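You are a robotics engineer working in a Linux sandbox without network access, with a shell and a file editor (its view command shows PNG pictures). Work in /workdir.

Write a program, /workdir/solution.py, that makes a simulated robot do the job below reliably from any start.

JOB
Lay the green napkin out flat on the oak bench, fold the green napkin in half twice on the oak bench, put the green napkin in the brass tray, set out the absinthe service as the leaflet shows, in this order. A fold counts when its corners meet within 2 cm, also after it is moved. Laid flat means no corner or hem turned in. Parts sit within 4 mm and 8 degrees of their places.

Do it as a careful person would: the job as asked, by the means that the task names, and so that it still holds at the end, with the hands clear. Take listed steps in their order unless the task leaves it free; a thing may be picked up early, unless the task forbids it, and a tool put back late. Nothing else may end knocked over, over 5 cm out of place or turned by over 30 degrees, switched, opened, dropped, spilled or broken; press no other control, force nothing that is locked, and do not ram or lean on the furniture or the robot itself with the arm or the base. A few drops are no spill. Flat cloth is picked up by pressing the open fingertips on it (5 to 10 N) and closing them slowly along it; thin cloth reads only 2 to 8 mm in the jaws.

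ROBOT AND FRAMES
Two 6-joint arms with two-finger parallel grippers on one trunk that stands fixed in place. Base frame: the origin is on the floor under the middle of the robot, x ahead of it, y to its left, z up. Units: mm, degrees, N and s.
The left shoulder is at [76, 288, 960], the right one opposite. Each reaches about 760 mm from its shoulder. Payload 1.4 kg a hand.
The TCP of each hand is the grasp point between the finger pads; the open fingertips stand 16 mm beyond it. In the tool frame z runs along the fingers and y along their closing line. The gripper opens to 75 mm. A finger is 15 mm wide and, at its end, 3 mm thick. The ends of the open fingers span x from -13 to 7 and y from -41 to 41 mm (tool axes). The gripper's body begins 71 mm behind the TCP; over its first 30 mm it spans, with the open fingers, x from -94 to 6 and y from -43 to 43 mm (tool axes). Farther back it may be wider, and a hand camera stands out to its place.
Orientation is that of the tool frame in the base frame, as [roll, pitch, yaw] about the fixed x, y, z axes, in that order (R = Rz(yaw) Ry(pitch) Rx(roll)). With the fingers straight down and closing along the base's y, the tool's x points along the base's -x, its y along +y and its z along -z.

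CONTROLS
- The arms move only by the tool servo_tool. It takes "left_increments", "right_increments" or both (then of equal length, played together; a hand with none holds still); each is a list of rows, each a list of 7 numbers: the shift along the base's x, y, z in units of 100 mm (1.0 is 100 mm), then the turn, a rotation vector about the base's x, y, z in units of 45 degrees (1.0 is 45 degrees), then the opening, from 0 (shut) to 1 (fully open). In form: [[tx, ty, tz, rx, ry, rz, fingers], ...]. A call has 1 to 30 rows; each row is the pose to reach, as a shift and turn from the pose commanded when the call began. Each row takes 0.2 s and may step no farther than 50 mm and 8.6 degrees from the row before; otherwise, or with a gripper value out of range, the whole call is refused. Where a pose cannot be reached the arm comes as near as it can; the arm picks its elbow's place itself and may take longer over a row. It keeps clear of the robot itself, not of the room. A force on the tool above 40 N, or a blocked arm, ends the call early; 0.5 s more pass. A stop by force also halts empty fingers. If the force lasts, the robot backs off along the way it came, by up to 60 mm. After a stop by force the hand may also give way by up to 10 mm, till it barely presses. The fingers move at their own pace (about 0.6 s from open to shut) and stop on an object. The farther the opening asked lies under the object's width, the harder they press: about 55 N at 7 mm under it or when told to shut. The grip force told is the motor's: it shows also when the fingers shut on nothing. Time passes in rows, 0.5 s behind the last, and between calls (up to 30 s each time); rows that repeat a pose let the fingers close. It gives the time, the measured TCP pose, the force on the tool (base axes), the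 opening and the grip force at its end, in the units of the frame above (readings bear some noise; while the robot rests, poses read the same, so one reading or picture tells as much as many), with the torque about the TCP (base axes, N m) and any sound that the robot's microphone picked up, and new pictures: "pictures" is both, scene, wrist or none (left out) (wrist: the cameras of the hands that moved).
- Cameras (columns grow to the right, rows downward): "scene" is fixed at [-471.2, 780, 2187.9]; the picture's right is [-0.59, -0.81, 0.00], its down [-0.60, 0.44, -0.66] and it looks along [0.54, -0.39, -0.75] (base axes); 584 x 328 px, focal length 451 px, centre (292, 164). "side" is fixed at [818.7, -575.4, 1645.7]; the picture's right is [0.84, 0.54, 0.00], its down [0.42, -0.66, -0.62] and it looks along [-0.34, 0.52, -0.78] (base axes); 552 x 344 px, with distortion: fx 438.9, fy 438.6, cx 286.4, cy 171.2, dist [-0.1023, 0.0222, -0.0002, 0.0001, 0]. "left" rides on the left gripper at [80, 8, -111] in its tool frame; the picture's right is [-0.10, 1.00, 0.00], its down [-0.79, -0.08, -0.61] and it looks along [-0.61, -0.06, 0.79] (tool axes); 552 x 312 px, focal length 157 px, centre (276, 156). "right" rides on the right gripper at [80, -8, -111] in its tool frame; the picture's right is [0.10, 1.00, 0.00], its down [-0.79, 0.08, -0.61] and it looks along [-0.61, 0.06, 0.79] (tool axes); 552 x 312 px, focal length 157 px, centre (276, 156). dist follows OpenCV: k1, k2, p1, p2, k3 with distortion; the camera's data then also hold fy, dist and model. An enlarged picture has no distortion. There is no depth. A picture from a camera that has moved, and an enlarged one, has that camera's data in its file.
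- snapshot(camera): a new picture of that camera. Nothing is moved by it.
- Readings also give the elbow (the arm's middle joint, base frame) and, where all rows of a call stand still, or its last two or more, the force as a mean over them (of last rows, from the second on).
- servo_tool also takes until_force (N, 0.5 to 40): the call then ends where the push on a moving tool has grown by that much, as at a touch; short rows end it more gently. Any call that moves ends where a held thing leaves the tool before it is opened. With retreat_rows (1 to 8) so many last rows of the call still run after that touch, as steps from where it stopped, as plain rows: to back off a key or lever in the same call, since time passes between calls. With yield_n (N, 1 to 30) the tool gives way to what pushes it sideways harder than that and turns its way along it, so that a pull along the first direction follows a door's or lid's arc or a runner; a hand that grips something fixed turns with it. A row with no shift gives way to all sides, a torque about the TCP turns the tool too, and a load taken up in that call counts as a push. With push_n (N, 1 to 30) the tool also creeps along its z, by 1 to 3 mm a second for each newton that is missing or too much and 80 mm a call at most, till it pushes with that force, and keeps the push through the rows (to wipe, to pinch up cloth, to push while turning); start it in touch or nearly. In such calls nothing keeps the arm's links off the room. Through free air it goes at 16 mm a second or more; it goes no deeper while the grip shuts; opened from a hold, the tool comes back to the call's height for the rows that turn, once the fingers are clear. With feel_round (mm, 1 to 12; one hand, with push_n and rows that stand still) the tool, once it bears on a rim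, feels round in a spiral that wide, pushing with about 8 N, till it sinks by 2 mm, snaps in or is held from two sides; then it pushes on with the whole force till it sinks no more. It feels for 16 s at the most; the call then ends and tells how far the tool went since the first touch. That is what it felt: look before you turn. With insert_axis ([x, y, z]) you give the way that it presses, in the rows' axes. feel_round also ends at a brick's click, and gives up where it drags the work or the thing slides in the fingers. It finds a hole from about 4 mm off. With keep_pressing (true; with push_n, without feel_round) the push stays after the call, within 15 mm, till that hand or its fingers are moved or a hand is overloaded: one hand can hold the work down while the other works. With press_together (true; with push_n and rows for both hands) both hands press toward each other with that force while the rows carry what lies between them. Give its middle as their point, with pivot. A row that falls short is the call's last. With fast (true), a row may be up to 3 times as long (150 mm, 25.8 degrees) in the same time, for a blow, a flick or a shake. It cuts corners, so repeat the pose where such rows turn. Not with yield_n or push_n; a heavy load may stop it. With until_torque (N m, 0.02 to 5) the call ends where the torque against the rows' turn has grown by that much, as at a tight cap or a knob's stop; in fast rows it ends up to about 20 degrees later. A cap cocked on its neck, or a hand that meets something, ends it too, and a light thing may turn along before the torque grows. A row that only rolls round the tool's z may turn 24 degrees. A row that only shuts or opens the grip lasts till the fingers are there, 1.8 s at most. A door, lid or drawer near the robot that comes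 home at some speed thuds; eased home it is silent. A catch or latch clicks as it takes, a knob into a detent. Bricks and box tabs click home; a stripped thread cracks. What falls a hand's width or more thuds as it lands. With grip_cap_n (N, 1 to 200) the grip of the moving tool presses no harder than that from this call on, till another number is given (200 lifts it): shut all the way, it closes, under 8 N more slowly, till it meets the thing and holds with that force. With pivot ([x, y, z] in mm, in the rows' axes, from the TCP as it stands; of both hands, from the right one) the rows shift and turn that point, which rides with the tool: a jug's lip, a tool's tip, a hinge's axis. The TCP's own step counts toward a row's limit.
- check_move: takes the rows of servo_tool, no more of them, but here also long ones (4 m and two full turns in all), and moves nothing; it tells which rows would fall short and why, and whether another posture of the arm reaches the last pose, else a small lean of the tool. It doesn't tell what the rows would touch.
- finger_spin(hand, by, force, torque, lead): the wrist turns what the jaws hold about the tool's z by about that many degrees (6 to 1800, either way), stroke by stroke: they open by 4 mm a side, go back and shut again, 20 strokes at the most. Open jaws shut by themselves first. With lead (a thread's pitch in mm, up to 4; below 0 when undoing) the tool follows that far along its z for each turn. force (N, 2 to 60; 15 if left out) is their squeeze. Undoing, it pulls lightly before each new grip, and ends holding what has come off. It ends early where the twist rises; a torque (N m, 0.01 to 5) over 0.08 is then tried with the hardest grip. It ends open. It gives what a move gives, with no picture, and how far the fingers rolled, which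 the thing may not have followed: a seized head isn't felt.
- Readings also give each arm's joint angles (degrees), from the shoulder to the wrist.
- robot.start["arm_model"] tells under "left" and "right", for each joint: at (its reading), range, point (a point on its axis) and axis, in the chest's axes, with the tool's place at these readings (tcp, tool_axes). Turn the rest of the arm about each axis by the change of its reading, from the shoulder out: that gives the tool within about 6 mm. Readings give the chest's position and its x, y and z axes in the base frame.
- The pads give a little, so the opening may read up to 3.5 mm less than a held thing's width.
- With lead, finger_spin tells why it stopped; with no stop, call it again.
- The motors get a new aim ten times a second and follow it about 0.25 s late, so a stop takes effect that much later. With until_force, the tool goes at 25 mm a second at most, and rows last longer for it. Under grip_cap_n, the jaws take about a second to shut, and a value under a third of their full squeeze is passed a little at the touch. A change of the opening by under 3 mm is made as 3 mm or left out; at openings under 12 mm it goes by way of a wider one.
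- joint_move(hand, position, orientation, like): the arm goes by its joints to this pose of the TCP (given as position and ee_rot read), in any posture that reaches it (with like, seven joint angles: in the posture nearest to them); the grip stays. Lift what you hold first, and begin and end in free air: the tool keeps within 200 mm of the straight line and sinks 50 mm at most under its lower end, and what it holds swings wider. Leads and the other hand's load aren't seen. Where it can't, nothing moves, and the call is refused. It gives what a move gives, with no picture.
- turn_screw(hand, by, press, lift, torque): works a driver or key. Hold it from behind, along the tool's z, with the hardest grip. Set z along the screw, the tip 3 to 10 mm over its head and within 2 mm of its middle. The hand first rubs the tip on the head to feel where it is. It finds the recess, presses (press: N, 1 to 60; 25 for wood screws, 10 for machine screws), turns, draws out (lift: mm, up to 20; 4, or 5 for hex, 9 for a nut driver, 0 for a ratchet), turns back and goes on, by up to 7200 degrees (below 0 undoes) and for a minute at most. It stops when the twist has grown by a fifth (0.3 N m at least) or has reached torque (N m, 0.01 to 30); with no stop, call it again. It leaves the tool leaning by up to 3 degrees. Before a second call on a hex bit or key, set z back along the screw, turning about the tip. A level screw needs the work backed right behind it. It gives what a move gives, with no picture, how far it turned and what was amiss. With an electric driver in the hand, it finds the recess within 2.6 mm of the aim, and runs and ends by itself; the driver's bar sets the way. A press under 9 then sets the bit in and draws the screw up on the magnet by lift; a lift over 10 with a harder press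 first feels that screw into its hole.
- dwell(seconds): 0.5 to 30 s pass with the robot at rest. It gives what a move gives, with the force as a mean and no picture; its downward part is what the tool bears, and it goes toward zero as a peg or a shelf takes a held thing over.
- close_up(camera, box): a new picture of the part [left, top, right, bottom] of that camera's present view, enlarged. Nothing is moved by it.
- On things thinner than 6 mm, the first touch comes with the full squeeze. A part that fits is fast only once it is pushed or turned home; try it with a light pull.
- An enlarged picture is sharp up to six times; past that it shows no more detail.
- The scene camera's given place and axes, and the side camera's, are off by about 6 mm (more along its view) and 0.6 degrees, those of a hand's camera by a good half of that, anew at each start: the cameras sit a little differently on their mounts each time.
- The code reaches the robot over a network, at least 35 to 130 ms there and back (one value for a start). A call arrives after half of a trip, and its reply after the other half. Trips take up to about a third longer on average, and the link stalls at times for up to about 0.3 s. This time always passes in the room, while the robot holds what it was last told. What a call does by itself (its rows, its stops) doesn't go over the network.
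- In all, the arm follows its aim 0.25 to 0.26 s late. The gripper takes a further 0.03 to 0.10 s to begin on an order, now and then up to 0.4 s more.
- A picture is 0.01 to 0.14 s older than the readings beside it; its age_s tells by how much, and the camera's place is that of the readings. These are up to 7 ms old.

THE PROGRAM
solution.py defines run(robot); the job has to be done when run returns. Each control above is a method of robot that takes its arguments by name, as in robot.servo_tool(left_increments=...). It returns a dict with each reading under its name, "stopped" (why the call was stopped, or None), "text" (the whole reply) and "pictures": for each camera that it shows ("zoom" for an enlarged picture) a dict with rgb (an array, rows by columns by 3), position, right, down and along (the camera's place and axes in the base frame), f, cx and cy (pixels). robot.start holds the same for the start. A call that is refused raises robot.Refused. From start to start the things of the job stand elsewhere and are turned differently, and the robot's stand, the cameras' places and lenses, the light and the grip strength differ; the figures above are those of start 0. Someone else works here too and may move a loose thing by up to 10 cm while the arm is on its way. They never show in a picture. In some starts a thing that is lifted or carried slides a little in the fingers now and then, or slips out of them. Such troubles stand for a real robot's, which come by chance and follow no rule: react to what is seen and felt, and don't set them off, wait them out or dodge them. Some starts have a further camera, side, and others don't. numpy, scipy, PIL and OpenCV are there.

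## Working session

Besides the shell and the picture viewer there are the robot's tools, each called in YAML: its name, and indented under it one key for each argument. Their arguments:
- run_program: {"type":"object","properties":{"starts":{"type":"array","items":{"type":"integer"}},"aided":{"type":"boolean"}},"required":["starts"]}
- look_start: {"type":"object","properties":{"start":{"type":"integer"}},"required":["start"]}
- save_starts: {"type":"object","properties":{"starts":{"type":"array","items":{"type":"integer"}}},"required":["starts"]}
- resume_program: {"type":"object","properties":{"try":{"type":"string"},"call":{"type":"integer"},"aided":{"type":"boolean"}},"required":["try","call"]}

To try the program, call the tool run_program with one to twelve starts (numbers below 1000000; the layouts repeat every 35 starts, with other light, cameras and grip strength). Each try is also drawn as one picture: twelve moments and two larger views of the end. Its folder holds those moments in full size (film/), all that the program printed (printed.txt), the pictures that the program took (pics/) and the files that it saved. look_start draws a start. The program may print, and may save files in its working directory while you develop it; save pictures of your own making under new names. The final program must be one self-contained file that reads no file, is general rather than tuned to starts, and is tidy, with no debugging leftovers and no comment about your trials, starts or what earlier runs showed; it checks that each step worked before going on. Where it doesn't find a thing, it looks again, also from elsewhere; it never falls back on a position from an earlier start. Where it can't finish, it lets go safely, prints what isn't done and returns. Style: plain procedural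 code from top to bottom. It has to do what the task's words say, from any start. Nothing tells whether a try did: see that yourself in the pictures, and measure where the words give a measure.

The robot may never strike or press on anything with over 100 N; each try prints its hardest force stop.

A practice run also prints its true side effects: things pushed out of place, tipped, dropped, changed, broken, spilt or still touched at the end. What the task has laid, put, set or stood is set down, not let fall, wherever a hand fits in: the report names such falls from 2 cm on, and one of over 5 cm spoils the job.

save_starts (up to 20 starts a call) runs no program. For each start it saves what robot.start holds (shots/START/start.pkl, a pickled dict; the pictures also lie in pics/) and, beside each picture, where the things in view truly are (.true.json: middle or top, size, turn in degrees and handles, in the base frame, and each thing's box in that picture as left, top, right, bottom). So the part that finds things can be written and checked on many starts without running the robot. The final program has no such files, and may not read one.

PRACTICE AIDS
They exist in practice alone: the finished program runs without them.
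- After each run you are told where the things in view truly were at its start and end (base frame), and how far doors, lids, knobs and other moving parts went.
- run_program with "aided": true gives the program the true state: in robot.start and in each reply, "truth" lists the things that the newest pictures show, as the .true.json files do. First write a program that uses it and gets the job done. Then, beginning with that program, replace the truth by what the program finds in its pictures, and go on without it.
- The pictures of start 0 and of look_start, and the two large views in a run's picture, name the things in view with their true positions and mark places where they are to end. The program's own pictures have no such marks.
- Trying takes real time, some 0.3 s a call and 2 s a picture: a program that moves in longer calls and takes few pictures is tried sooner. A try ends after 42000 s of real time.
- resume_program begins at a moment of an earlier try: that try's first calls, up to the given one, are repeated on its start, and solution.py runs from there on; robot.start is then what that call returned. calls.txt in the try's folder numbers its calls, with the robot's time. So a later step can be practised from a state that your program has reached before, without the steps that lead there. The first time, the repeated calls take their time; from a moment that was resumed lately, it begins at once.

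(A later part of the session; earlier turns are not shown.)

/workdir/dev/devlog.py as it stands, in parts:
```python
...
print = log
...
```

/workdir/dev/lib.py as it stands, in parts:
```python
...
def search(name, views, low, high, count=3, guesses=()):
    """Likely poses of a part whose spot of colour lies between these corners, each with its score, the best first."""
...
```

```bash
cd /workdir/dev; cat devlog.py jj.py; grep -n "^!!" ../runs/109_start4*/dev.txt | cut -c1-200
```

```text
import pickle, time, traceback
say = print
def log(*a):
    with open('dev.txt', 'a') as f: say(*a, file=f)
print = log
class Logged:
    """dev only: records every call"""
    def __init__(self, robot):
        self._r = robot; self.start = robot.start; self.Refused = robot.Refused; self.log = [('start', {}, {k: v for k, v in robot.start.items() if k != 'pictures'}, {c: {a: b for a, b in p.items() if a != 'rgb'} for c, p in robot.start['pictures'].items()})]
        self.truth = {t['name']: t for t in robot.start.get('truth', [])}
        self.n = 0
    def __getattr__(self, name):
        def call(**kw):
            t = time.time(); r = getattr(self._r, name)(**kw); r['real'] = (t - T0, time.time() - t)
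            self.n += 1
            self.truth.update({t['name']: t for t in r.get('truth', [])})
            if name != 'check_move' and (r.get('stopped') or 'out of reach' in r.get('text', '')):
                print('!! call', self.n, r.get('stopped'), [x for x in r['text'].split('\n') if 'out of reach' in x])
            self.log.append((name, kw, {k: v for k, v in r.items() if k != 'pictures'}, {c: {a: b for a, b in p.items() if a != 'rgb'} for c, p in r.get('pictures', {}).items()}))
            self.log[-1][2]['orders'] = {h: (a['order'], a['push'], a['aim']) for h, a in ARM.items()}
            return r
        return call
VIEWS = []
_view_of = view_of
def view_of(hand, picture):
    v = _view_of(hand, picture); v['n'] = JOB['robot'].n; v['way'] = ARM[hand]['way']
    VIEWS.append({**{k: x for k, x in v.items() if k != 'rgb'}, 'raw': {a: b for a, b in picture.items() if a != 'rgb'}})
    return v
STATES = {}; T0 = time.time()
def mark(tag):
    import copy
    STATES[JOB['robot'].n] = (tag, copy.deepcopy(ARM), copy.deepcopy({k: v for k, v in JOB.items() if k not in ('robot', 'reply')}))
    print(f"== mark {tag} call {JOB['robot'].n} t={JOB['reply'].get('t')} real {time.time() - T0:.0f}")
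def restore(robot, run, n):
    import glob
    d = pickle.load(open(glob.glob(f'/workdir/runs/{run}')[0] + '/log.pkl', 'rb'))
    tag, arm, job = d['states'][n]
    ARM.update(arm); JOB.update(job); JOB['robot'] = robot; JOB['reply'] = d['reply'][n] if n in d.get('reply', {}) else robot.start; robot.n = n
    JOB.setdefault('bench', {h: np.array([4.9, -0.27, -0.33]) for h in SIDE})
    for a in ARM.values(): a.setdefault('lens', (156.8, np.array([552, 312])))
def dump():
    pickle.dump(dict(log=JOB['robot'].log, views=VIEWS, arm=ARM, states=STATES), open('log.pkl', 'wb'))
def show(hand, tag=''):
    p, R = tool(hand); a = ARM[hand]; r = JOB['reply']
    print(f"{tag} #{JOB['robot'].n} t={r['t']} {hand} p={p.round(1)} miss={(p - a['aim'][0]).round(1)} r={length(turn_of(R @ a['aim'][1].T)):.1f} F={r[hand + '_force']} open={r[hand + '_opening']} gf={r[hand + '_gripper_force']}")
def nap(tag='', cam='side'):
    cam = cam if cam in JOB['robot'].start.get('pictures', {cam: 0}) or JOB.get('side') else 'scene'
    JOB['robot'].snapshot(camera=cam); t = JOB['robot'].truth['green napkin']
    print(tag, f"#{JOB['robot'].n}", np.array(t['own_corners']).astype(int).tolist(), t['lies_open'], t['top_z'])
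    return np.array(t['own_corners'])
np.set_printoptions(precision=2, suppress=True, linewidth=160)
def run(robot):
    robot = Logged(robot); JOB['robot'] = robot
    try:
        main(robot)
    except Exception:
        log(traceback.format_exc()); say(traceback.format_exc()[-300:])
    finally:
        dump()
def desc(h, p, R): return f"{h} lean {np.degrees(np.arccos(min(1, -R[2,2]))):.0f} body->{heading(-R[:,2]):.0f} cam->{heading(R[:,0]):.0f} q={joints(h,p,R).round()}"
POSTS0 = [(250, -170, 32, 834), (414, -181, 30, 856), (400, -279, 18, 824)] + [(519 + (y + 259) * -.01, y + 9, 45, 790) for y in (-185, -235, -285, -335)]

_outline = outline
def outline(views, *a, **k):
    sh = _outline(views, *a, **k); low, high, cell = (170, JOB.get('lane', 125) - 300), (720, JOB.get('lane', 125) + 280), 1.5
    g = level_grid(low, high, cell, BENCH + 1)
    im = sum(np.clip(sample(v['rgb'], project(v, g)) * 1.2, 0, 255) * seen(v, g)[..., None] for v in views) / np.maximum(sum(seen(v, g) * 1. for v in views), 1)[..., None]
    im = im.astype(np.uint8)[::-1, ::-1].copy(); px = lambda p: (int((high[1] - p[1]) / cell), int((high[0] - p[0]) / cell)); tag = f"#{JOB['robot'].n}"
    if sh is not None:
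        for p, gp in zip(*sh): cv2.circle(im, px(p), 0, (0, 0, 255) if gp < 3 else (0, 255, 255) if gp < 6 else (255, 255, 0) if gp < 12 else (255, 0, 0), -1)
        for c in flat_corners(sh):
            cv2.line(im, px(c['tip']), px(c['tip'] + 30 * along(c['inward'])), (255, 255, 255), 1); cv2.putText(im, f"{c['fault']:.1f}", px(c['tip']), 0, .45, (255, 255, 255), 1)
        tag += f' area {area(sh[0]) / 370 ** 2:.2f}'
    t = JOB['robot'].truth.get('green napkin')
    if t:
        for k, c in enumerate(t['own_corners']): cv2.circle(im, px(mine(c) if JOB.get('mine') else c), 3, (255, 0, 255), 1); cv2.putText(im, f"{k}:{c[2] - 736:.0f}", np.add(px(c), (5, 14)), 0, .4, (255, 0, 255), 1)
    cv2.putText(im, tag, (3, 14), 0, .45, (255, 255, 0), 1); cv2.imwrite(f"o{JOB['robot'].n:04d}.png", im[..., ::-1])
    return sh
def variant():
    """dev only: pops the next variant from a queue file"""
    import fcntl
    with open('/workdir/dev/queue.txt', 'r+') as f:
        fcntl.flock(f, fcntl.LOCK_EX); lines = f.read().strip().split('\n'); f.seek(0); f.truncate(); f.write('\n'.join(lines[1:]))
    print('VARIANT', lines[0], time.strftime('%H:%M:%S')); return eval('dict(' + lines[0] + ')')
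def spread(t): return f"{cdist(t, t).max():.0f}/{cdist(t[:, :2], t[:, :2]).max():.0f}"
def truth_posts():
    T = JOB['robot'].truth; posts = []
    for name, t in T.items():
        if 'foot_top_z' not in t or name in ('absinthe board',): continue
        c, (a, b), top = np.array(t['centre']), t['size'][:2], t['foot_top_z'][1]
        if t.get('tilt', 0) > 45 and name != 'carafe stopper': posts.append((c[0], c[1], max(t['size']) / 2 + 8, top))
        elif max(a, b) < 70: posts.append((c[0], c[1], max(a, b) / 2 + 5, top))
        elif name == 'walnut serving plank': posts += [(*(c + k * along(t['yaw']))[:2], 45, 790) for k in (-75, -25, 25, 75)]
        elif name != 'brass tray': posts += [(*(c + i * a / 2 * along(t['yaw']) + j * b / 2 * along(t['yaw'] + 90))[:2], 15, top) for i in np.linspace(-1, 1, 7) for j in np.linspace(-1, 1, 7) if max(abs(i), abs(j)) == 1]
    return posts
def hems(tag):
    t = nap(tag); log('   hems', length(t - fingertips('left')).round(), spread(t)); return t
FIXED = {'side': ([818.7, -575.4, 1645.7], [[0.84, 0.54, 0], [0.42, -0.66, -0.62], [-0.34, 0.52, -0.78]], 432, (286, 171)), 'scene': ([-471.2, 780, 2187.9], [[-0.59, -0.81, 0], [-0.60, 0.44, -0.66], [0.54, -0.39, -0.75]], 451, (292, 164))}
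def spy(tag, centre=(400, 125, 760), half=250):
    """dev only: enlarged picture of a fixed camera, saved as s####.png"""
    cam = 'side' if JOB.get('side') else 'scene'; c = JOB.get('fixed', {}).get(cam)
    p, R, f, m = (c['position'], [c['right'], c['down'], c['along']], c['f'], (c['cx'], c['cy'])) if c else FIXED[cam]
    l = np.array(R) @ (np.array(centre, float) - p); u = np.array(m) + f * l[:2] / l[2]; h = f * half / l[2] * np.array([1, .62])
    im = JOB['robot'].close_up(camera=cam, box=[*(np.clip(u, h + 1, [551, 327] - h) - h).tolist(), *(np.clip(u, h + 1, [551, 327] - h) + h).tolist()])['pictures']['zoom']['rgb']
    im = np.clip(255 * (im / 255.) ** 0.6, 0, 255).astype(np.uint8); cv2.putText(im, f"{JOB['robot'].n} {tag}", (3, 22), 0, .8, (255, 255, 0), 2); cv2.imwrite(f"s{JOB['robot'].n:04d}.png", im[..., ::-1])
    t = JOB['robot'].truth.get('green napkin')
    if t: log(tag, f"#{JOB['robot'].n}", np.array(t['own_corners']).astype(int).tolist(), t['lies_open'], t['top_z']); return np.array(t['own_corners'])
_restore = restore
def restore(robot, run, n):
    _restore(robot, run, n)
    if 'fixed' not in JOB: JOB['fixed'] = pickle.load(open(f'/workdir/runs/{run}/log.pkl', 'rb'))['log'][0][3]
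_view_of2 = view_of
def view_of(hand, picture):
    v = _view_of2(hand, picture)
    if JOB.get('keep'): cv2.imwrite(f'v{len(VIEWS) - 1:04d}.png', v['rgb'][..., ::-1])
    return v
def layers():
    JOB['keep'] = True; k = len(VIEWS); c = np.array([485, JOB['lane'] - 165, BENCH])
    inspect('left', square_round(c, 55), 1, 15, 260)
    for v in VIEWS[k:]: v['part'] = 'layers'; v['corners'] = JOB['robot'].truth['green napkin']['own_corners']
    JOB['keep'] = False
NAMES = {'board': 'absinthe board', 'plank': 'walnut serving plank', 'glass': 'reservoir glass', 'carafe': 'small carafe', 'miniature': 'absinthe miniature', 'bowl': 'dripper bowl', 'cube': 'absinthe sugar cube', 'stopper': 'carafe stopper', 'stirrer': 'stirrer'}
def off(n, p):
    t = JOB['robot'].truth.get(NAMES.get(n))
    if not t: return f"@{p[0].round().astype(int)} t{tilt_of(p):.0f}"
    return f"{(p[0] + p[1][:, 2] * (22.5 if n == 'plank' else extent(n)[1] / 2) - t['centre']).round(1)} t{tilt_of(p):.0f}/{t['tilt']}"
SK = [0]
def sketch(views, poses):
    for v in views:
        im = (255 * (v['rgb'] / 255.) ** .7).astype(np.uint8)
        for (n, pose), col in zip(poses.items(), ((0, 0, 255), (255, 0, 255))):
            p = pose[0] + contour(PARTS[n], (v['place'] - pose[0]) @ pose[1])[0] @ pose[1].T
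            for q in project(v, p[seen(v, p)]): cv2.circle(im, tuple(np.clip(q * 16, -9999, 99999).round().astype(int)), 12, col, -1, cv2.LINE_AA, 4)
        cv2.putText(im, f"{SK[0]} #{v.get('n')}", (3, 18), 0, .6, (255, 255, 0), 2); cv2.imwrite(f"k{SK[0]:03d}.jpg", im[..., ::-1]); SK[0] += 1
        for w in VIEWS:
            if w['n'] == v.get('n'): w['poses'] = poses; w['other'] = v['other']; w['truth'] = {k: JOB['robot'].truth.get(m) for k, m in NAMES.items()}
def true_miss(name):
    T = JOB['robot'].truth
    if NAMES[name] not in T: return ''
    t = T[NAMES[name]]; b = SEATS[name][0]; u = T[NAMES['plank' if b == 'socket' else b]]
    seat = at_height(u['centre'], u['foot_top_z'][0]) + turn(u['yaw'] * Z) @ (np.array(SEATS[name][1]) + np.array([98, 0, 16]) * (b == 'socket'))
    return f"{(at_height(t['centre'], t['foot_top_z'][0]) - seat).round().astype(int)}t{t['tilt']}" + (f"y{wrap(t['yaw'] - T[NAMES['plank']]['yaw'], 90):.0f}" if name == 'cube' else '')
def peek(name, tag, snap=True):
    if snap and JOB['robot'].truth: spy_(f'{name} {tag}', seat_of(name)[0] + 25 * Z, 90)
    log('   TRUE', name, tag, true_miss(name))
def spy_(tag, c, half):
    t = JOB['robot'].truth; global log; keep, log = log, lambda *a: None; spy(tag, c, half); log = keep
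def mine(p):
    p = np.array(p, float); return p + np.radians(1.5) * np.cross(Z, p - [150, -70, 0])
def corners_(c):
    print('   sides', length(c - np.roll(c, 1, 0)).round(), 'diag', length(c[:2] - c[2:]).round(), 'h', c[:, 2] - 736)
def jaws(hands, tag):
    for h in hands:
        if not JOB.get('jaws'): return
        im = look(h, box_round([fingertips(h)], 42))['rgb']; im = (255 * (im / 255.) ** .7).astype(np.uint8)
        cv2.putText(im, f"{JOB['robot'].n} {h[0]} {tag} F{JOB['reply'][h + '_force'][2]}", (3, 26), 0, .9, (255, 255, 0), 2); cv2.imwrite(f"j{JOB['robot'].n:04d}.jpg", im[..., ::-1])
import os,sys,glob,cv2,numpy as np
cols,w=int(sys.argv[1]),int(sys.argv[2]); ims=[]
for a in sys.argv[3:]:
    r,rg=a.split('@'); lo,hi=map(int,rg.split(':'))
    for f in sorted(glob.glob(f"/workdir/runs/{r}/[{os.environ.get(chr(75),chr(106)+chr(115)+chr(111))}]0*.*g"),key=lambda f:f.split('/')[-1][1:5]):
        if lo<=int(f.split('/')[-1][1:5])<=hi:
            im=cv2.imread(f); h=int(w*.6); s=min(w/im.shape[1],h/im.shape[0]); im=cv2.resize(im,None,fx=s,fy=s,interpolation=cv2.INTER_AREA); o=np.zeros((h,w,3),np.uint8); o[:im.shape[0],:im.shape[1]]=im[:h,:w]
            cv2.putText(o,r[-3:],(w-35,h-6),0,.45,(0,255,255),1); ims.append(o)
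while len(ims)%cols: ims.append(ims[0]*0)
cv2.imwrite('/workdir/view/z.png',np.vstack([np.hstack(ims[i:i+cols]) for i in range(0,len(ims),cols)])); print(len(ims))
../runs/109_start421/dev.txt:128:!! call 544 None ['left hand out of reach, approached as far as the arm can: row 13 (row 13: the arm would meet the other arm; short by 3.0 mm and 3.0 degrees)']
../runs/109_start421/dev.txt:130:!! call 547 None ['left hand out of reach, approached as far as the arm can: row 11 (row 11: the arm would meet the other arm; short by 5.0 mm and 1.0 degrees)']
../runs/109_start422/dev.txt:24:!! call 138 None ['left hand out of reach, approached as far as the arm can: row 2 (row 2: the arm would meet the other arm; short by 5.0 mm and 1.0 degrees)']
../runs/109_start422/dev.txt:25:!! call 139 None ['left hand out of reach, approached as far as the arm can: row 1 (row 1: the arm would meet the other arm; short by 15.0 mm and 2.0 degrees)']
../runs/109_start422/dev.txt:26:!! call 140 None ['left hand out of reach, approached as far as the arm can: row 1 (row 1: the arm would meet the other arm; short by 22.0 mm and 2.0 degrees)']
../runs/109_start422/dev.txt:27:!! call 142 None ['left hand out of reach, approached as far as the arm can: row 1 (row 1: the arm would meet the other arm; short by 15.0 mm and 2.0 degrees)']
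../runs/109_start425/dev.txt:99:!! call 424 None ['left hand out of reach, approached as far as the arm can: row 12 (row 12: the arm would meet the other arm; short by 4.0 mm and 3.0 degrees)']
../runs/109_start425/dev.txt:101:!! call 427 None ['left hand out of reach, approached as far as the arm can: row 11 (row 11: the arm would meet the other arm; short by 9.0 mm and 1.0 degrees)']
../runs/109_start426/dev.txt:96:!! call 402 stopped in row 9 (right hand): the held thing left the tool; the commanded pose is now the measured one []
../runs/109_start426/dev.txt:114:!! call 496 stopped in row 30 (left hand): the held thing left the tool; the commanded pose is now the measured one []
../runs/109_start442/dev.txt:32:!! call 179 stopped in row 2 (right hand): the force on the tool passed its limit at 42 N (the readings are from after the stop); the commanded pose is now the measured
../runs/109_start445/dev.txt:36:!! call 203 None ['left hand out of reach, approached as far as the arm can: row 7 (row 7: the arm would meet the other arm; short by 4.0 mm and 0.0 degrees)']
../runs/109_start445/dev.txt:37:!! call 204 None ['left hand out of reach, approached as far as the arm can: row 1 (row 1: the arm would meet the other arm; short by 17.0 mm and 3.0 degrees)']
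../runs/109_start445/dev.txt:38:!! call 205 None ['left hand out of reach, approached as far as the arm can: row 1 (row 1: the arm would meet the other arm; short by 16.0 mm and 3.0 degrees)']
../runs/109_start445/dev.txt:39:!! call 207 None ['left hand out of reach, approached as far as the arm can: row 1 (row 1: the arm would meet the other arm; short by 9.0 mm and 2.0 degrees)']
../runs/109_start445/dev.txt:40:!! call 214 None ['right hand out of reach, approached as far as the arm can: row 2 (row 2: the arm would meet the other arm; short by 13.0 mm and 2.0 degrees)']
../runs/109_start445/dev.txt:127:!! call 490 stopped in row 9 (right hand): the held thing left the tool; the commanded pose is now the measured one []
../runs/109_start445/dev.txt:139:!! call 574 None ['left hand out of reach, approached as far as the arm can: row 6 (row 6: joint 4 at its end (1 is at the shoulder); short by 9.0 mm and 3.0 degrees)'
../runs/109_start449/dev.txt:30:!! call 159 None ['left hand out of reach, approached as far as the arm can: row 3 (row 3: the arm would meet the other arm; short by 3.0 mm and 0.0 degrees)']
../runs/109_start449/dev.txt:31:!! call 160 None ['left hand out of reach, approached as far as the arm can: row 1 (row 1: the arm would meet the other arm; short by 7.0 mm and 1.0 degrees)']
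../runs/109_start449/dev.txt:32:!! call 161 None ['left hand out of reach, approached as far as the arm can: row 1 (row 1: the arm would meet the other arm; short by 9.0 mm and 2.0 degrees)']
../runs/109_start449/dev.txt:33:!! call 162 None ['left hand out of reach, approached as far as the arm can: row 1 (row 1: the arm would meet the other arm; short by 26.0 mm and 3.0 degrees)']
../runs/109_start449/dev.txt:34:!! call 164 None ['left hand out of reach, approached as far as the arm can: row 1 (row 1: the arm would meet the other arm; short by 19.0 mm and 3.0 degrees)']
../runs/109_start449/dev.txt:35:!! call 173 None ['left hand out of reach, approached as far as the arm can: row 1 (row 1: the arm would meet the other arm; short by 10.0 mm and 1.0 degrees)']
../runs/109_start449/dev.txt:36:!! call 174 None ['left hand out of reach, approached as far as the arm can: row 1 (row 1: the arm would meet the other arm; short by 9.0 mm and 2.0 degrees)']
../runs/109_start449/dev.txt:37:!! call 175 None ['left hand out of reach, approached as far as the arm can: row 1 (row 1: the arm would meet the other arm; short by 9.0 mm and 2.0 degrees)']
../runs/109_start449/dev.txt:38:!! call 176 None ['left hand out of reach, approached as far as the arm can: row 1 (row 1: the arm would meet the other arm; short by 21.0 mm and 2.0 degrees)']
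../runs/109_start449/dev.txt:39:!! call 178 None ['left hand out of reach, approached as far as the arm can: row 1 (row 1: the arm would meet the other arm; short by 15.0 mm and 2.0 degrees)']
../runs/109_start449/dev.txt:43:!! call 198 stopped in row 2 (left hand): the force on the tool passed its limit at 59 N (the readings are from after the stop); the commanded pose is now the measured 
../runs/109_start450/dev.txt:68:!! call 313 None ['right hand out of reach, approached as far as the arm can: row 17 (row 17: the arm would meet the other arm; short by 18.0 mm and 7.0 degrees)']
../runs/109_start450/dev.txt:70:!! call 316 None ['right hand out of reach, approached as far as the arm can: row 14 (row 14: the arm would meet the other arm; short by 12.0 mm and 5.0 degrees)']
```

```bash
cd /workdir/dev; rm -f ../view/z.png; K=s python3 jj.py 3 640 '109_start420@343:343' '109_start426@282:282' '109_start427@300:300' '109_start442@342:342' '109_start445@410:410' '109_start449@384:384'
```

```text
6
```

View /workdir/view/z.png

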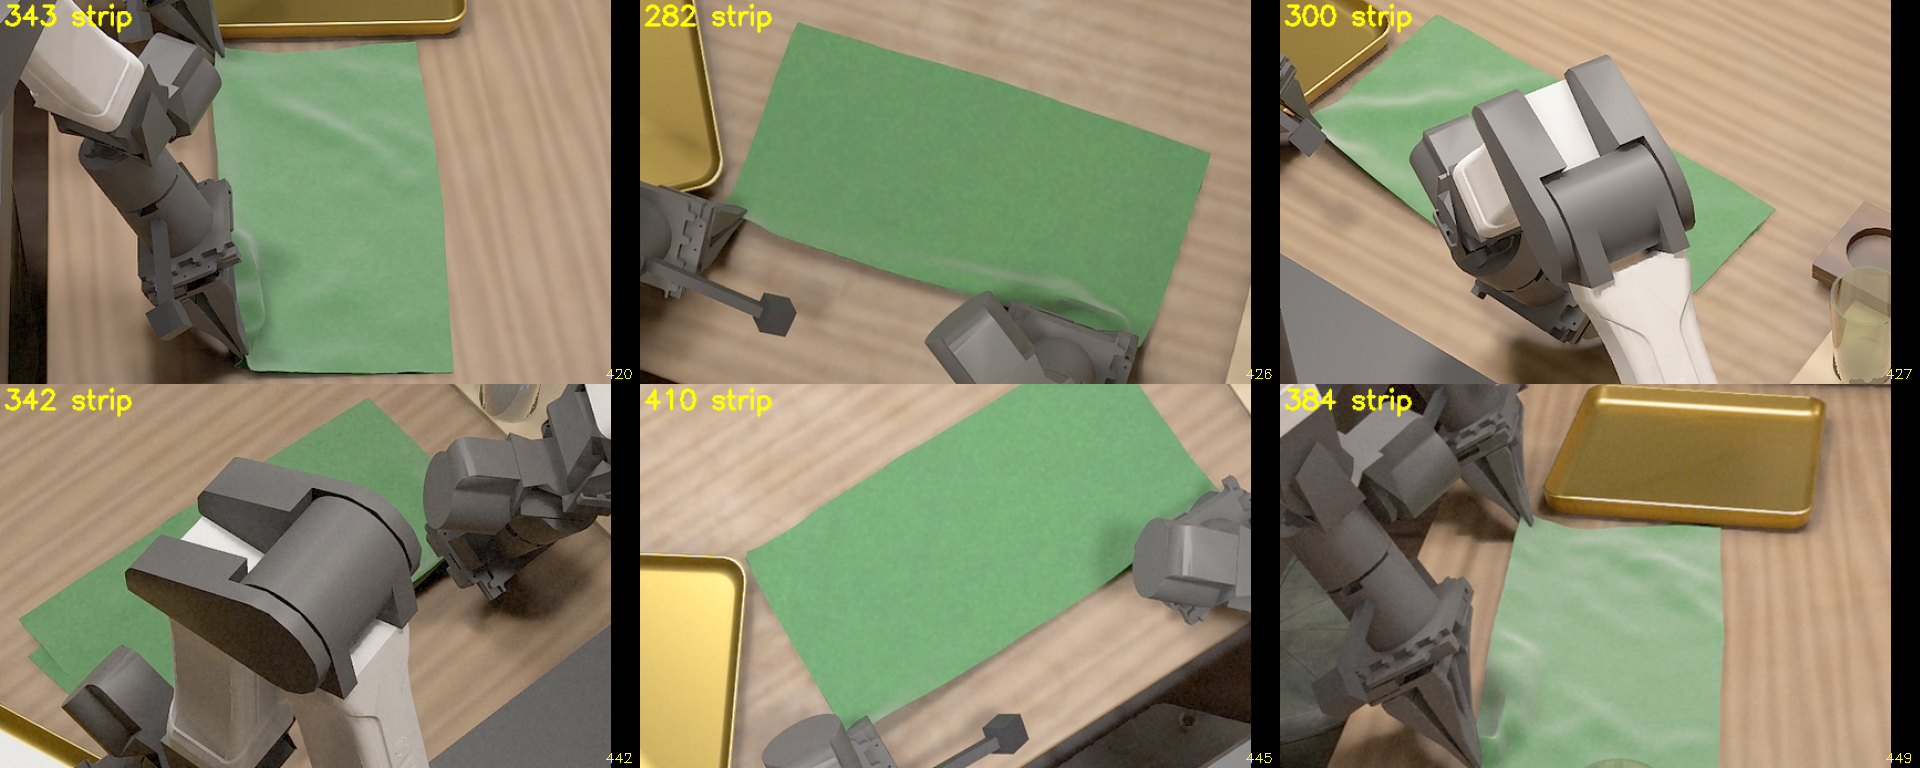

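```bash
cd /workdir/dev; cat > t_hems.py <<'E'
import re,glob,sys,numpy as np
np.set_printoptions(precision=0,suppress=True,linewidth=200)
for f in sorted(sum((glob.glob(f'../runs/{r}_start*/dev.txt') for r in sys.argv[1:]),[])):
    t=open(f).read()
    for m in re.finditer(r'before #\d+ (\[\[.*?\]\])(.*?)strip #\d+ (\[\[.*?\]\])',t,re.S):
        b=np.array(eval(m[1]),float); s=np.array(eval(m[3]),float); body=m[2]
        if 'before #' in body: continue
        mv=np.array(re.search(r'moved \[(.*?)\]',body)[1].split(),float)
        for h in('left','right'):
            ks=np.argsort(b[:,1])[2:] if h=='left' else np.argsort(b[:,1])[:2]; n,fa=ks[np.argsort(b[ks,0])]
            H=np.array([x.split() for x in re.findall(r'hems %s \[(.*?)\]'%h,body)],float)
            d=H[:,0]-H[:,1]; su=H.sum(1)
            print(f[8:11],f.split('start')[1][:3],h[0],'above %4.0f/%3.0f'%(d[0],su[0]),'set',' '.join('%3.0f/%3.0f'%x for x in zip(d[1:-1],su[1:-1])).ljust(24),'ruck %3.0f/%3.0f'%(d[-1],su[-1]),'moved n%3.0f f%3.0f'%(mv[n],-mv[fa]),'strip',s[fa]-s[n])
E
python3 t_hems.py 100 101 102 109; sed -n 1,140p src/20_cam.py
```

```text
100 350 l above    3/373 set   7/373  -2/373          ruck   1/342 moved n 19 f 12 strip [ 6. -2.  7.]
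100 350 r above   -6/378 set   1/378                  ruck   0/342 moved n 17 f 20 strip [5. 0. 1.]
100 351 l above   -3/369 set  -4/372                  ruck  -1/329 moved n 18 f 19 strip [ 1. -3.  3.]
100 351 r above   -9/377 set  -0/378                  ruck   9/349 moved n 16 f 15 strip [ 0. -4.  4.]
100 352 l above   -2/373 set   8/376  -1/381          ruck  -1/336 moved n 20 f 14 strip [ 1. -3.  1.]
100 352 r above   -2/382 set  -2/384                  ruck   2/343 moved n 25 f 16 strip [-1. -1. 11.]
100 353 l above   -0/368 set   2/371                  ruck   4/332 moved n 18 f 18 strip [2. 0. 2.]
100 353 r above   -5/376 set  -1/375                  ruck  -0/338 moved n 18 f 20 strip [ 16. -17.   7.]
100 356 l above   -6/375 set  -5/382                  ruck   3/339 moved n 17 f 18 strip [ 2. -3.  1.]
100 356 r above   -8/378 set  -2/378                  ruck   2/344 moved n 17 f 19 strip [4. 0. 8.]
100 357 l above   -7/368 set   4/371                  ruck   7/338 moved n 21 f 16 strip [ 1. -1.  1.]
100 357 r above   -4/385 set   4/380                  ruck   5/345 moved n 19 f 19 strip [ 4. -1.  1.]
100 359 l above    1/373 set   1/381                  ruck  -1/340 moved n 18 f 18 strip [ 2. -1.  1.]
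100 359 r above    0/383 set  -2/386                  ruck   1/349 moved n 19 f 18 strip [ 3. -2.  0.]
100 365 l above   -6/370 set  -2/370                  ruck   1/335 moved n 17 f 19 strip [ 1. -4.  4.]
100 365 r above    6/375 set  -4/372                  ruck  -3/338 moved n 19 f 17 strip [2. 1. 0.]
101 370 l above   -1/370 set  -1/374   5/340          ruck  -0/336 moved n 18 f 16 strip [0. 0. 1.]
101 370 r above   -1/376 set  -3/376   3/343          ruck   2/345 moved n 20 f 16 strip [3. 4. 0.]
101 371 l above    1/366 set  -5/368   1/337          ruck   4/342 moved n 14 f 18 strip [ 4. -4.  0.]
101 371 r above   -5/377 set  -2/378   3/349          ruck   8/348 moved n 16 f 11 strip [ 20. -16.   5.]
101 373 l above    1/368 set   9/374 nan/nan  -2/342  ruck   2/341 moved n 17 f 15 strip [ 5.  0. 10.]
101 373 r above   -7/381 set   1/381  -1/345          ruck   2/347 moved n 18 f 19 strip [-1. -2. 11.]
101 375 l above    2/372 set -11/375   5/377   8/338  ruck   8/338 moved n 17 f 17 strip [ 0. -1.  1.]
101 375 r above   -3/374 set   2/373   3/339          ruck   3/344 moved n 21 f 15 strip [ 2. -2.  1.]
101 377 l above   -9/374 set   0/371   1/339          ruck  -3/337 moved n 17 f 20 strip [ 3. -2.  1.]
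101 377 r above   -1/376 set  -3/376  -4/341          ruck  -2/344 moved n 18 f 18 strip [ 0. -4.  9.]
101 378 l above   -2/374 set  -9/379   2/377   5/344  ruck   4/338 moved n 17 f 17 strip [ 2. -4.  1.]
101 378 r above   -1/375 set   0/374   2/340          ruck   3/343 moved n 21 f 15 strip [ 2. -2.  1.]
101 381 l above   -4/367 set  -2/372  -2/336          ruck  -4/333 moved n 17 f 15 strip [-4.  2. 11.]
101 381 r above    1/377 set  -5/381  -4/344          ruck  -3/345 moved n 18 f 18 strip [4. 0. 0.]
102 396 l above    0/384 set nan/nan                  ruck   2/357 moved n 16 f 20 strip [-1.  0.  1.]
102 396 r above    0/376 set   0/377                  ruck  -7/333 moved n 21 f 25 strip [4. 3. 0.]
102 398 l above   -6/370 set  -2/376                  ruck   2/336 moved n 16 f 19 strip [2. 0. 3.]
102 398 r above    4/368 set  -4/363                  ruck  -2/332 moved n 16 f 17 strip [1. 1. 0.]
102 401 l above   -3/375 set  -0/382                  ruck   2/338 moved n 20 f 19 strip [ 0. -1.  1.]
102 401 r above   -9/376 set   2/377                  ruck   4/342 moved n 18 f 20 strip [4. 2. 4.]
102 402 l above   -3/373 set nan/nan                  ruck   0/336 moved n 19 f 19 strip [ 1. -3.  1.]
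102 402 r above   -5/372 set  -1/372                  ruck   2/338 moved n 20 f 18 strip [5. 0. 6.]
102 408 l above    3/372 set  -3/376                  ruck   3/335 moved n 24 f 17 strip [-1.  0.  8.]
102 408 r above   -3/375 set   3/375                  ruck   4/339 moved n 18 f 18 strip [ 2. -3.  1.]
102 412 l above    9/370 set  -2/369                  ruck   2/336 moved n 16 f 19 strip [ 5. -5. -2.]
102 412 r above    1/373 set  -0/372                  ruck   0/338 moved n 20 f 16 strip [0. 1. 7.]
102 417 l above   -7/373 set   2/380                  ruck  10/340 moved n 29 f 11 strip [ 35. -13.   0.]
102 417 r above   -5/380 set  -4/380                  ruck  -1/345 moved n 15 f 20 strip [  2. -16.   0.]
102 419 l above   -7/375 set   1/380                  ruck   1/341 moved n 18 f 22 strip [-4. -4. 20.]
102 419 r above    0/378 set  -9/381   3/380          ruck   7/344 moved n 18 f 23 strip [0. 0. 1.]
109 420 l above    5/370 set   0/372                  ruck   2/333 moved n 24 f 16 strip [-1.  5.  5.]
109 420 r above   -3/374 set   4/374                  ruck  -8/320 moved n 44 f 43 strip [12. -3.  1.]
109 421 l above    1/365 set   7/369   3/367          ruck   6/331 moved n 19 f 19 strip [0. 1. 3.]
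109 421 r above   -2/376 set   2/376                  ruck  -1/344 moved n 13 f 22 strip [ 3. -2.  1.]
109 422 l above    2/374 set   4/378                  ruck   6/342 moved n 17 f 18 strip [-4. -2.  1.]
109 422 r above   -1/378 set   6/378   4/378          ruck   0/343 moved n 17 f 17 strip [1. 2. 0.]
109 425 l above   -3/369 set   3/373                  ruck   3/334 moved n 18 f 19 strip [ 1. -3.  2.]
109 425 r above    2/375 set  -8/375  -1/375          ruck   5/346 moved n 13 f 23 strip [1. 0. 1.]
109 426 l above   -1/368 set   4/366                  ruck   3/330 moved n 17 f 20 strip [3. 1. 1.]
109 426 r above   -0/373 set   0/372                  ruck  15/335 moved n 29 f 22 strip [14.  0.  0.]
109 427 l above   -6/368 set  -4/376                  ruck   1/336 moved n 17 f 19 strip [-1. -4.  2.]
109 427 r above   -3/384 set  -3/386                  ruck   2/354 moved n 17 f 22 strip [ 15. -16.   1.]
109 432 l above    5/367 set  -5/373                  ruck  -3/335 moved n 20 f 17 strip [1. 1. 1.]
109 432 r above   -1/371 set  -2/370                  ruck  -0/341 moved n 13 f 19 strip [4. 0. 0.]
109 436 l above    1/371 set  -1/374                  ruck   1/338 moved n 17 f 17 strip [-2. -1.  3.]
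109 436 r above   -1/375 set   2/377                  ruck   2/342 moved n 18 f 18 strip [ 2. -3.  1.]
109 442 l above   -2/378 set  -9/387   6/382   3/383  ruck  12/339 moved n 27 f 16 strip [ 36. -14.  -2.]
109 442 r above   -5/372 set   2/370                  ruck   6/336 moved n 15 f 18 strip [  3. -15.   0.]
109 445 l above   -1/373 set  -6/374   4/373          ruck  12/336 moved n 21 f 25 strip [ 1. -5. 10.]
109 445 r above   -1/372 set  -1/369                  ruck  -1/335 moved n 17 f 17 strip [2. 3. 0.]
109 449 l above   -1/372 set  -3/380                  ruck   3/344 moved n 16 f 19 strip [4. 7. 1.]
109 449 r above   -0/373 set   3/369                  ruck   1/337 moved n 19 f 24 strip [12.  7.  9.]
109 450 l above    2/375 set  -2/385                  ruck   5/341 moved n 18 f 16 strip [2. 0. 1.]
109 450 r above  -11/373 set   1/371                  ruck  -1/335 moved n 18 f 22 strip [3. 1. 2.]
# ---------------------------------------------------------------- cameras

def camera_axes(picture):
    return turn(turn_of(np.stack([picture["right"], picture["down"], picture["along"]], 1)))


def camera_pose(hand, q, mount_error):
    place, axes = forward(hand, q)
    shift, spin = ARM[hand]["mount"]
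    return place + (axes @ (shift + mount_error[..., :3])[..., None])[..., 0], axes @ turn(mount_error[..., 3:]) @ spin


def view_of(hand, picture):
    """A picture of a hand's camera, taken at rest, with its true pose."""
    arm, other = ARM[hand], other_hand(hand)
    return update_view(dict(hand=hand, q=true_joints(hand) - arm["offset"], play=np.zeros(6), rgb=picture["rgb"], f=picture["f"],
                            opening=arm["opening"], centre=np.array([picture["cx"], picture["cy"]]) - 0.5, other=balls(other, *tool(other))))


def look(hand, points=None):
    """A picture from a hand, enlarged to just show these points if some are given."""
    robot = JOB["robot"]
    if points is None:
        return view_of(hand, robot.snapshot(camera=hand)["pictures"][hand])
    f, size = ARM[hand]["lens"]
    place, axes = camera_pose(hand, true_joints(hand), ARM[hand]["mount_error"])
    pixels = project(dict(place=place, axes=axes, f=f, centre=size / 2), points)
    half = np.clip(np.ptp(pixels, axis=0) / 2, size / 12, size / 2)
    middle = np.clip((pixels.min(0) + pixels.max(0)) / 2, half, size - half)
    return view_of(hand, robot.close_up(camera=hand, box=[*(middle - half).tolist(), *(middle + half).tolist()])["pictures"]["zoom"])


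def project(view, points):
    local = (np.asarray(points, float) - view["place"]) @ view["axes"]
    return view["centre"] + view["f"] * local[..., :2] / np.maximum(local[..., 2:], 1.0)


def rays(view, pixels):
    flat = (np.asarray(pixels, float) - view["centre"]) / view["f"]
    return unit(np.concatenate([flat, np.ones_like(flat[..., :1])], -1)) @ view["axes"].T


def on_level(view, pixels, z):
    """Where the rays of these pixels meet the level z."""
    ray = rays(view, pixels)
    return view["place"] + ray * (z - view["place"][2]) / np.minimum(ray[..., 2:], -1e-3)


def sample(image, pixels, outside=0):
    """The image's values at pixel places, of any shape."""
    flat = np.clip(pixels, -10, 4000).reshape(-1, 2).astype(np.float32)
    padded = np.concatenate([flat, np.zeros((-len(flat) % 512, 2), np.float32)]).reshape(-1, 512, 2)
    values = cv2.remap(image, padded, None, cv2.INTER_LINEAR, borderValue=(outside,) * 4)
    return values.reshape(-1, *image.shape[2:])[:len(flat)].reshape(*pixels.shape[:-1], *image.shape[2:])


def hidden(view):
    """The mask of the pixels that the camera's own gripper or the other arm covers."""
    place, axes = view["tool"]
    mask = np.zeros(view["rgb"].shape[:2], np.uint8)
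    half = view["opening"] / 2
    solids = [[(x, y, z) for x in (-96, 8) for y in (-50, 50) for z in (-60, -112)],
              [(x, y, z) for x in (-80, -8) for y in (-36, 36) for z in (-100, -160)]]
    for side in (-1, 1):
        solids.append([(x, side * (half + y), z) for xs, ys, z in (((-16, 10), (-3, 6), 19), ((-90, 8), (-3, 30), -55), ((-90, 8), (-3, 30), -72))
                       for x in xs for y in ys])
    for solid in solids:
        pixels = np.clip(project(view, place + np.array(solid, float) @ axes.T), -3000, 3000)
        cv2.fillConvexPoly(mask, cv2.convexHull(pixels.round().astype(np.int32)), 1)
    for ball in view.get("other", []):
        ray = ball[:3] - view["place"]
        if ray @ view["axes"][:, 2] > ball[3]:
            rim = ball[:3] + 1.1 * ball[3] * unit(np.cross(ray, along(np.arange(0, 360, 30)) @ view["axes"].T))
            cv2.fillConvexPoly(mask, np.clip(project(view, rim), -3000, 3000).round().astype(np.int32), 1)
    return mask > 0


# ---------------------------------------------------------------- calibration

CALIBRATION_POSES = [(12, 24, 78, 78, 60, 31), (10, 2, 105, 62, 58, 25), (-7, -7, 97, 81, 58, -30), (10, 24, 87, 45, 60, -95),
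                     (-9, -7, 83, 80, 60, -110), (28, -34, 108, 63, 89, -99), (42, -13, 132, 52, 118, -98), (30, 24, 82, 76, 115, -60),
                     (38, 3, 101, 60, 120, 29), (28, 40, 62, 70, 115, 45), (-15, 35, 70, 80, 60, 108), (9, -9, 125, 40, 70, 72)]


def level_grid(low, high, cell, z):
    """Points of a level, indexed [x, y]."""
    x, y = np.meshgrid(np.arange(low[0], high[0], cell), np.arange(low[1], high[1], cell), indexing="ij")
    return np.stack([x, y, np.full_like(x, z)], -1)


def seen(view, points):
    """Which of these points lie in the picture, and not behind the hand or the trunk."""
    if "clear" not in view:
        view["clear"] = (~hidden(view)).astype(np.uint8) * 255
    ahead, up = TRUNK - view["place"][[0, 2]]
    sight = points - view["place"]
    return (sample(view["clear"], project(view, points)) > 250) & (sight @ view["axes"][:, 2] > 10) & (sight @ (-up, 0, ahead) > 0)


def blur(image, sigma, weight=None):
    if weight is None:
        return cv2.GaussianBlur(image.astype(np.float32), (0, 0), sigma)
    total = np.maximum(blur(weight, sigma), 1e-4)
    if image.ndim == 3:
        weight, total = weight[..., None], total[..., None]
    return blur(image * weight, sigma) / total


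def grain(view, grid):
    """The bench as seen from straight above with only its fine pattern left, and where that holds."""
    colour = sample(view["rgb"].astype(np.float32), project(view, grid))
    valid = seen(view, grid) & (length(grid - view["place"]) < 2.6 * (view["place"][2] - BENCH))
    light = np.log(colour.sum(2) + 30)
    fine = blur(light, 0.9, valid) - blur(light, 6, valid)
    return fine / np.sqrt(blur(fine ** 2, 8, valid) + 0.006 ** 2) * valid, ndimage.binary_erosion(valid, iterations=5)


def match_features(views, grid):
    """Points that two views share, found from far off: the views' numbers and the points in each."""
    sift, found, pairs = cv2.SIFT_create(nfeatures=1500, contrastThreshold=0.03, edgeThreshold=20), [], []
    for view in views:
        fine, valid = grain(view, grid)
        image = np.clip(128 + 45 * fine, 0, 255).astype(np.uint8)
        points = list({point.pt: point for point in sift.detect(image, valid.astype(np.uint8)) if point.size > 3}.values())
        for point in points:
            point.angle = 0
        points, marks = sift.compute(image, points)
        found.append((sample(grid.astype(np.float32), np.array([point.pt for point in points])), np.sqrt(marks / marks.sum(1, keepdims=True)))
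                     if len(points) > 1 else None)
    for i, j in zip(*np.triu_indices(len(views), 1)):
        if found[i] is None or found[j] is None:
            continue
        likeness = found[i][1] @ found[j][1].T * (cdist(found[i][0], found[j][0]) < 110)
        best = likeness.argmax(1)
        second, top = np.partition(likeness, -2, axis=1)[:, -2:].T
        good = (1 - top < 0.7 * (1 - second)) & (top > 0.85) & (likeness.argmax(0)[best] == np.arange(len(best)))
        one, other = found[i][0][good], found[j][0][best[good]]
        if len(one) >= 10:
            _, agree = cv2.estimateAffine2D(one[:, :2].copy(), other[:, :2].copy(), ransacReprojThreshold=5)
            if agree is not None and agree.sum() >= 8:
```

```bash
cd /workdir/dev; cat > t_hung.py <<'E'
import re,glob,sys,numpy as np
np.set_printoptions(precision=0,suppress=True,linewidth=200)
for f in sorted(sum((glob.glob(f'../runs/{r}_start*/dev.txt') for r in sys.argv[1:]),[])):
    t=open(f).read()
    for m in re.finditer(r'before #\d+ (\[\[.*?\]\])(.*?)hung #(\d+) (\[\[.*?\]\]).*?strip #\d+ (\[\[.*?\]\])',t,re.S):
        b=np.array(eval(m[1])); s=np.array(eval(m[5])); g=np.array(eval(m[4])); o=[]
        for h in('left','right'):
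            ks=np.argsort(b[:,1])[2:] if h=='left' else np.argsort(b[:,1])[:2]; n,fa=ks[np.argsort(b[ks,0])]
            o+=['%s z%d,%d hung %4d %4d %4d strip %4d %4d %4d |'%(h[0],b[n,2]-736,b[fa,2]-736,*(g[fa]-g[n]),*(s[fa]-s[n]))]
        print(f[8:11],f.split('start')[1][:3],m[3],*o, re.search(r'mark pinched call (\d+)',m[2])[1] if 'mark pinched' in m[2] else '')
E
python3 t_hung.py 100 101 102 109
```

```text
102 396 722 l z0,3 hung    1    0    4 strip   -1    0    1 | r z4,0 hung   36   -6   -2 strip    4    3    0 | 720
102 398 306 l z0,1 hung   11    0    2 strip    2    0    3 | r z0,0 hung   10   -4    6 strip    1    1    0 | 304
102 401 300 l z0,0 hung   25   -2    5 strip    0   -1    1 | r z0,3 hung   23   -5    4 strip    4    2    4 | 298
102 402 328 l z0,0 hung   23    1    5 strip    1   -3    1 | r z5,5 hung   52  -12   -2 strip    5    0    6 | 326
102 408 364 l z2,0 hung   44   -1    3 strip   -1    0    8 | r z0,0 hung   58   -3    4 strip    2   -3    1 | 362
102 412 882 l z0,0 hung    3   -8   11 strip    5   -5   -2 | r z11,4 hung   49   -4    4 strip    0    1    7 | 880
102 417 327 l z0,0 hung  -13  -18  -23 strip   35  -13    0 | r z0,0 hung   37  -20    5 strip    2  -16    0 | 325
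102 419 351 l z0,0 hung   10   -2    2 strip   -4   -4   20 | r z1,0 hung    4   -2    8 strip    0    0    1 | 349
109 420 340 l z0,6 hung   18    0    5 strip   -1    5    5 | r z1,0 hung   -3  -10  -13 strip   12   -3    1 | 338
109 421 356 l z0,1 hung   21   -5    6 strip    0    1    3 | r z0,0 hung   19   -9    6 strip    3   -2    1 | 354
109 422 910 l z0,0 hung    3   -9    9 strip   -4   -2    1 | r z0,0 hung   59  -11    3 strip    1    2    0 | 908
109 425 292 l z0,1 hung   19   -3    5 strip    1   -3    2 | r z0,0 hung   23  -11    5 strip    1    0    1 | 290
109 426 280 l z2,1 hung   33    4    3 strip    3    1    1 | r z0,0 hung   44   -9   -9 strip   14    0    0 | 278
109 427 298 l z0,1 hung    9   -5    4 strip   -1   -4    2 | r z2,0 hung   30  -15    2 strip   15  -16    1 | 296
109 432 338 l z0,0 hung   17    0    5 strip    1    1    1 | r z0,0 hung   23  -11    3 strip    4    0    0 | 336
109 436 322 l z0,4 hung   17   -1    7 strip   -2   -1    3 | r z0,0 hung    2   -3    1 strip    2   -3    1 | 320
109 442 340 l z0,0 hung   19  -17  -28 strip   36  -14   -2 | r z0,0 hung   63  -15    2 strip    3  -15    0 | 338
109 445 408 l z0,0 hung   26    2    4 strip    1   -5   10 | r z0,0 hung   37   -3    3 strip    2    3    0 | 406
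109 449 382 l z0,0 hung   33   10    3 strip    4    7    1 | r z5,4 hung   56    1   -6 strip   12    7    9 | 380
109 450 298 l z0,1 hung   22   -1    5 strip    2    0    1 | r z0,1 hung   25    0    0 strip    3    1    2 | 296
```

```bash
cd /workdir/dev; cat > t_hung2.py <<'E'
import re,glob,sys,numpy as np
for f in sorted(sum((glob.glob(f'../runs/{r}_start*/dev.txt') for r in sys.argv[1:]),[])):
    t=open(f).read()
    for m in re.finditer(r'before #\d+ (\[\[.*?\]\])(.*?)hung #(\d+) (\[\[.*?\]\]).*?hang (\d+) (\[.*?\)\])\n',t,re.S):
        b=np.array(eval(m[1])); g=np.array(eval(m[4])); o=[]
        for h in('left','right'):
            ks=np.argsort(b[:,1])[2:] if h=='left' else np.argsort(b[:,1])[:2]; n,fa=ks[np.argsort(b[ks,0])]
            o+=[h[0],(int(m[5])+25-(g[[n,fa],2]-736))]
        print(f[8:11],f.split('start')[1][:3],'hang',m[5],'touch at',*o,m[6].replace('array',''))
E
python3 t_hung2.py 102 109; sed -n '/^def follow/,/^def settle/p;/^def drive/,/^def follow/p' src/10_arm.py | head -120
```

```text
102 396 hang 166 touch at l [179 175] r [167 169] [([172., 168.]), ([162., 164.])]
102 398 hang 160 touch at l [171 169] r [177 171] [([166., 164.]), ([170., 164.])]
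102 401 hang 163 touch at l [180 175] r [168 164] [([174., 169.]), ([166., 162.])]
102 402 hang 162 touch at l [177 172] r [167 169] [([171., 166.]), ([161., 163.])]
102 408 hang 161 touch at l [178 175] r [172 168] [([171., 168.]), ([169., 165.])]
102 412 hang 161 touch at l [173 162] r [169 165] [([169., 158.]), ([164., 160.])]
102 417 hang 164 touch at l [158 181] r [171 166] [([157., 180.]), ([167., 162.])]
102 419 hang 164 touch at l [174 172] r [175 167] [([169., 167.]), ([171., 163.])]
109 420 hang 156 touch at l [176 171] r [151 164] [([175., 170.]), ([152., 165.])]
109 421 hang 162 touch at l [172 166] r [164 158] [([173., 167.]), ([166., 160.])]
109 422 hang 164 touch at l [170 161] r [169 166] [([172., 163.]), ([169., 166.])]
109 425 hang 163 touch at l [176 171] r [167 162] [([172., 167.]), ([169., 164.])]
109 426 hang 159 touch at l [167 164] r [157 166] [([170., 167.]), ([158., 167.])]
109 427 hang 165 touch at l [173 169] r [157 155] [([172., 168.]), ([163., 161.])]
109 432 hang 162 touch at l [173 168] r [162 159] [([175., 170.]), ([166., 163.])]
109 436 hang 163 touch at l [177 170] r [170 169] [([174., 167.]), ([171., 170.])]
109 442 hang 162 touch at l [159 187] r [163 161] [([157., 185.]), ([163., 161.])]
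109 445 hang 161 touch at l [163 159] r [172 169] [([170., 166.]), ([168., 165.])]
109 449 hang 163 touch at l [166 163] r [162 168] [([170., 167.]), ([163., 169.])]
109 450 hang 162 touch at l [174 169] r [167 167] [([174., 169.]), ([167., 167.])]
def drive(paths, grip=None, push=None, free=True, **options):
    """Takes each hand through its true joint angles, one set a row, easing into the last.

    A move that ends in free air tells how much friction the joints have.
    """
    starts = {hand: true_joints(hand) for hand in paths}
    paths = {hand: np.array([starts[hand], *path]) for hand, path in paths.items()}
    paths = {hand: [*path[1:-1], *(path[-1] - np.outer([0.45, 0.15, 0], path[-1] - path[-2]))] for hand, path in paths.items()}
    reply = send({hand: orders_for(hand, path, push) for hand, path in paths.items()},
                 {hand: [ARM[hand]["grip"] if grip is None else grip] * len(path) for hand, path in paths.items()}, **options)
    for hand, path in paths.items():
        travel = path[-1] - [starts[hand], *path][-5:][0]
        if free and not reply["stopped"] and ARM[hand]["unsure"]:
            if tool(hand)[0][2] > BENCH + 50:
                renew_order(hand)
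        elif free and not reply["stopped"]:
            share = np.where([travel < -0.7, travel > 0.7], np.clip(lead_of(hand) / friction(hand, path[-1]), 0.6, 1.5), 1)
            ARM[hand]["friction"] = np.clip(ARM[hand]["friction"] * share ** 0.4, 0.45, 1.9)
    return reply


def follow(paths, grip=None, **options):
def follow(paths, grip=None, **options):
    """Takes each hand through its list of true tool poses, one a row."""
    for hand, path in paths.items():
        ARM[hand]["aim"] = path[-1]
    return drive({hand: [joints(hand, *pose) for pose in path] for hand, path in paths.items()}, grip, **options)


def move(hand, *stops, step=35, grip=None, **options):
    """Straight lines through stops, each a place or a (place, axes) pair."""
    path = [ARM[hand]["aim"]]
    for stop in stops:
        path += line(path[-1], stop if isinstance(stop, tuple) else (np.asarray(stop, float), path[-1][1]), step)
    return follow({hand: path[1:]}, grip, **options)


def settle(hand, margin=1.0, tries=4):
```

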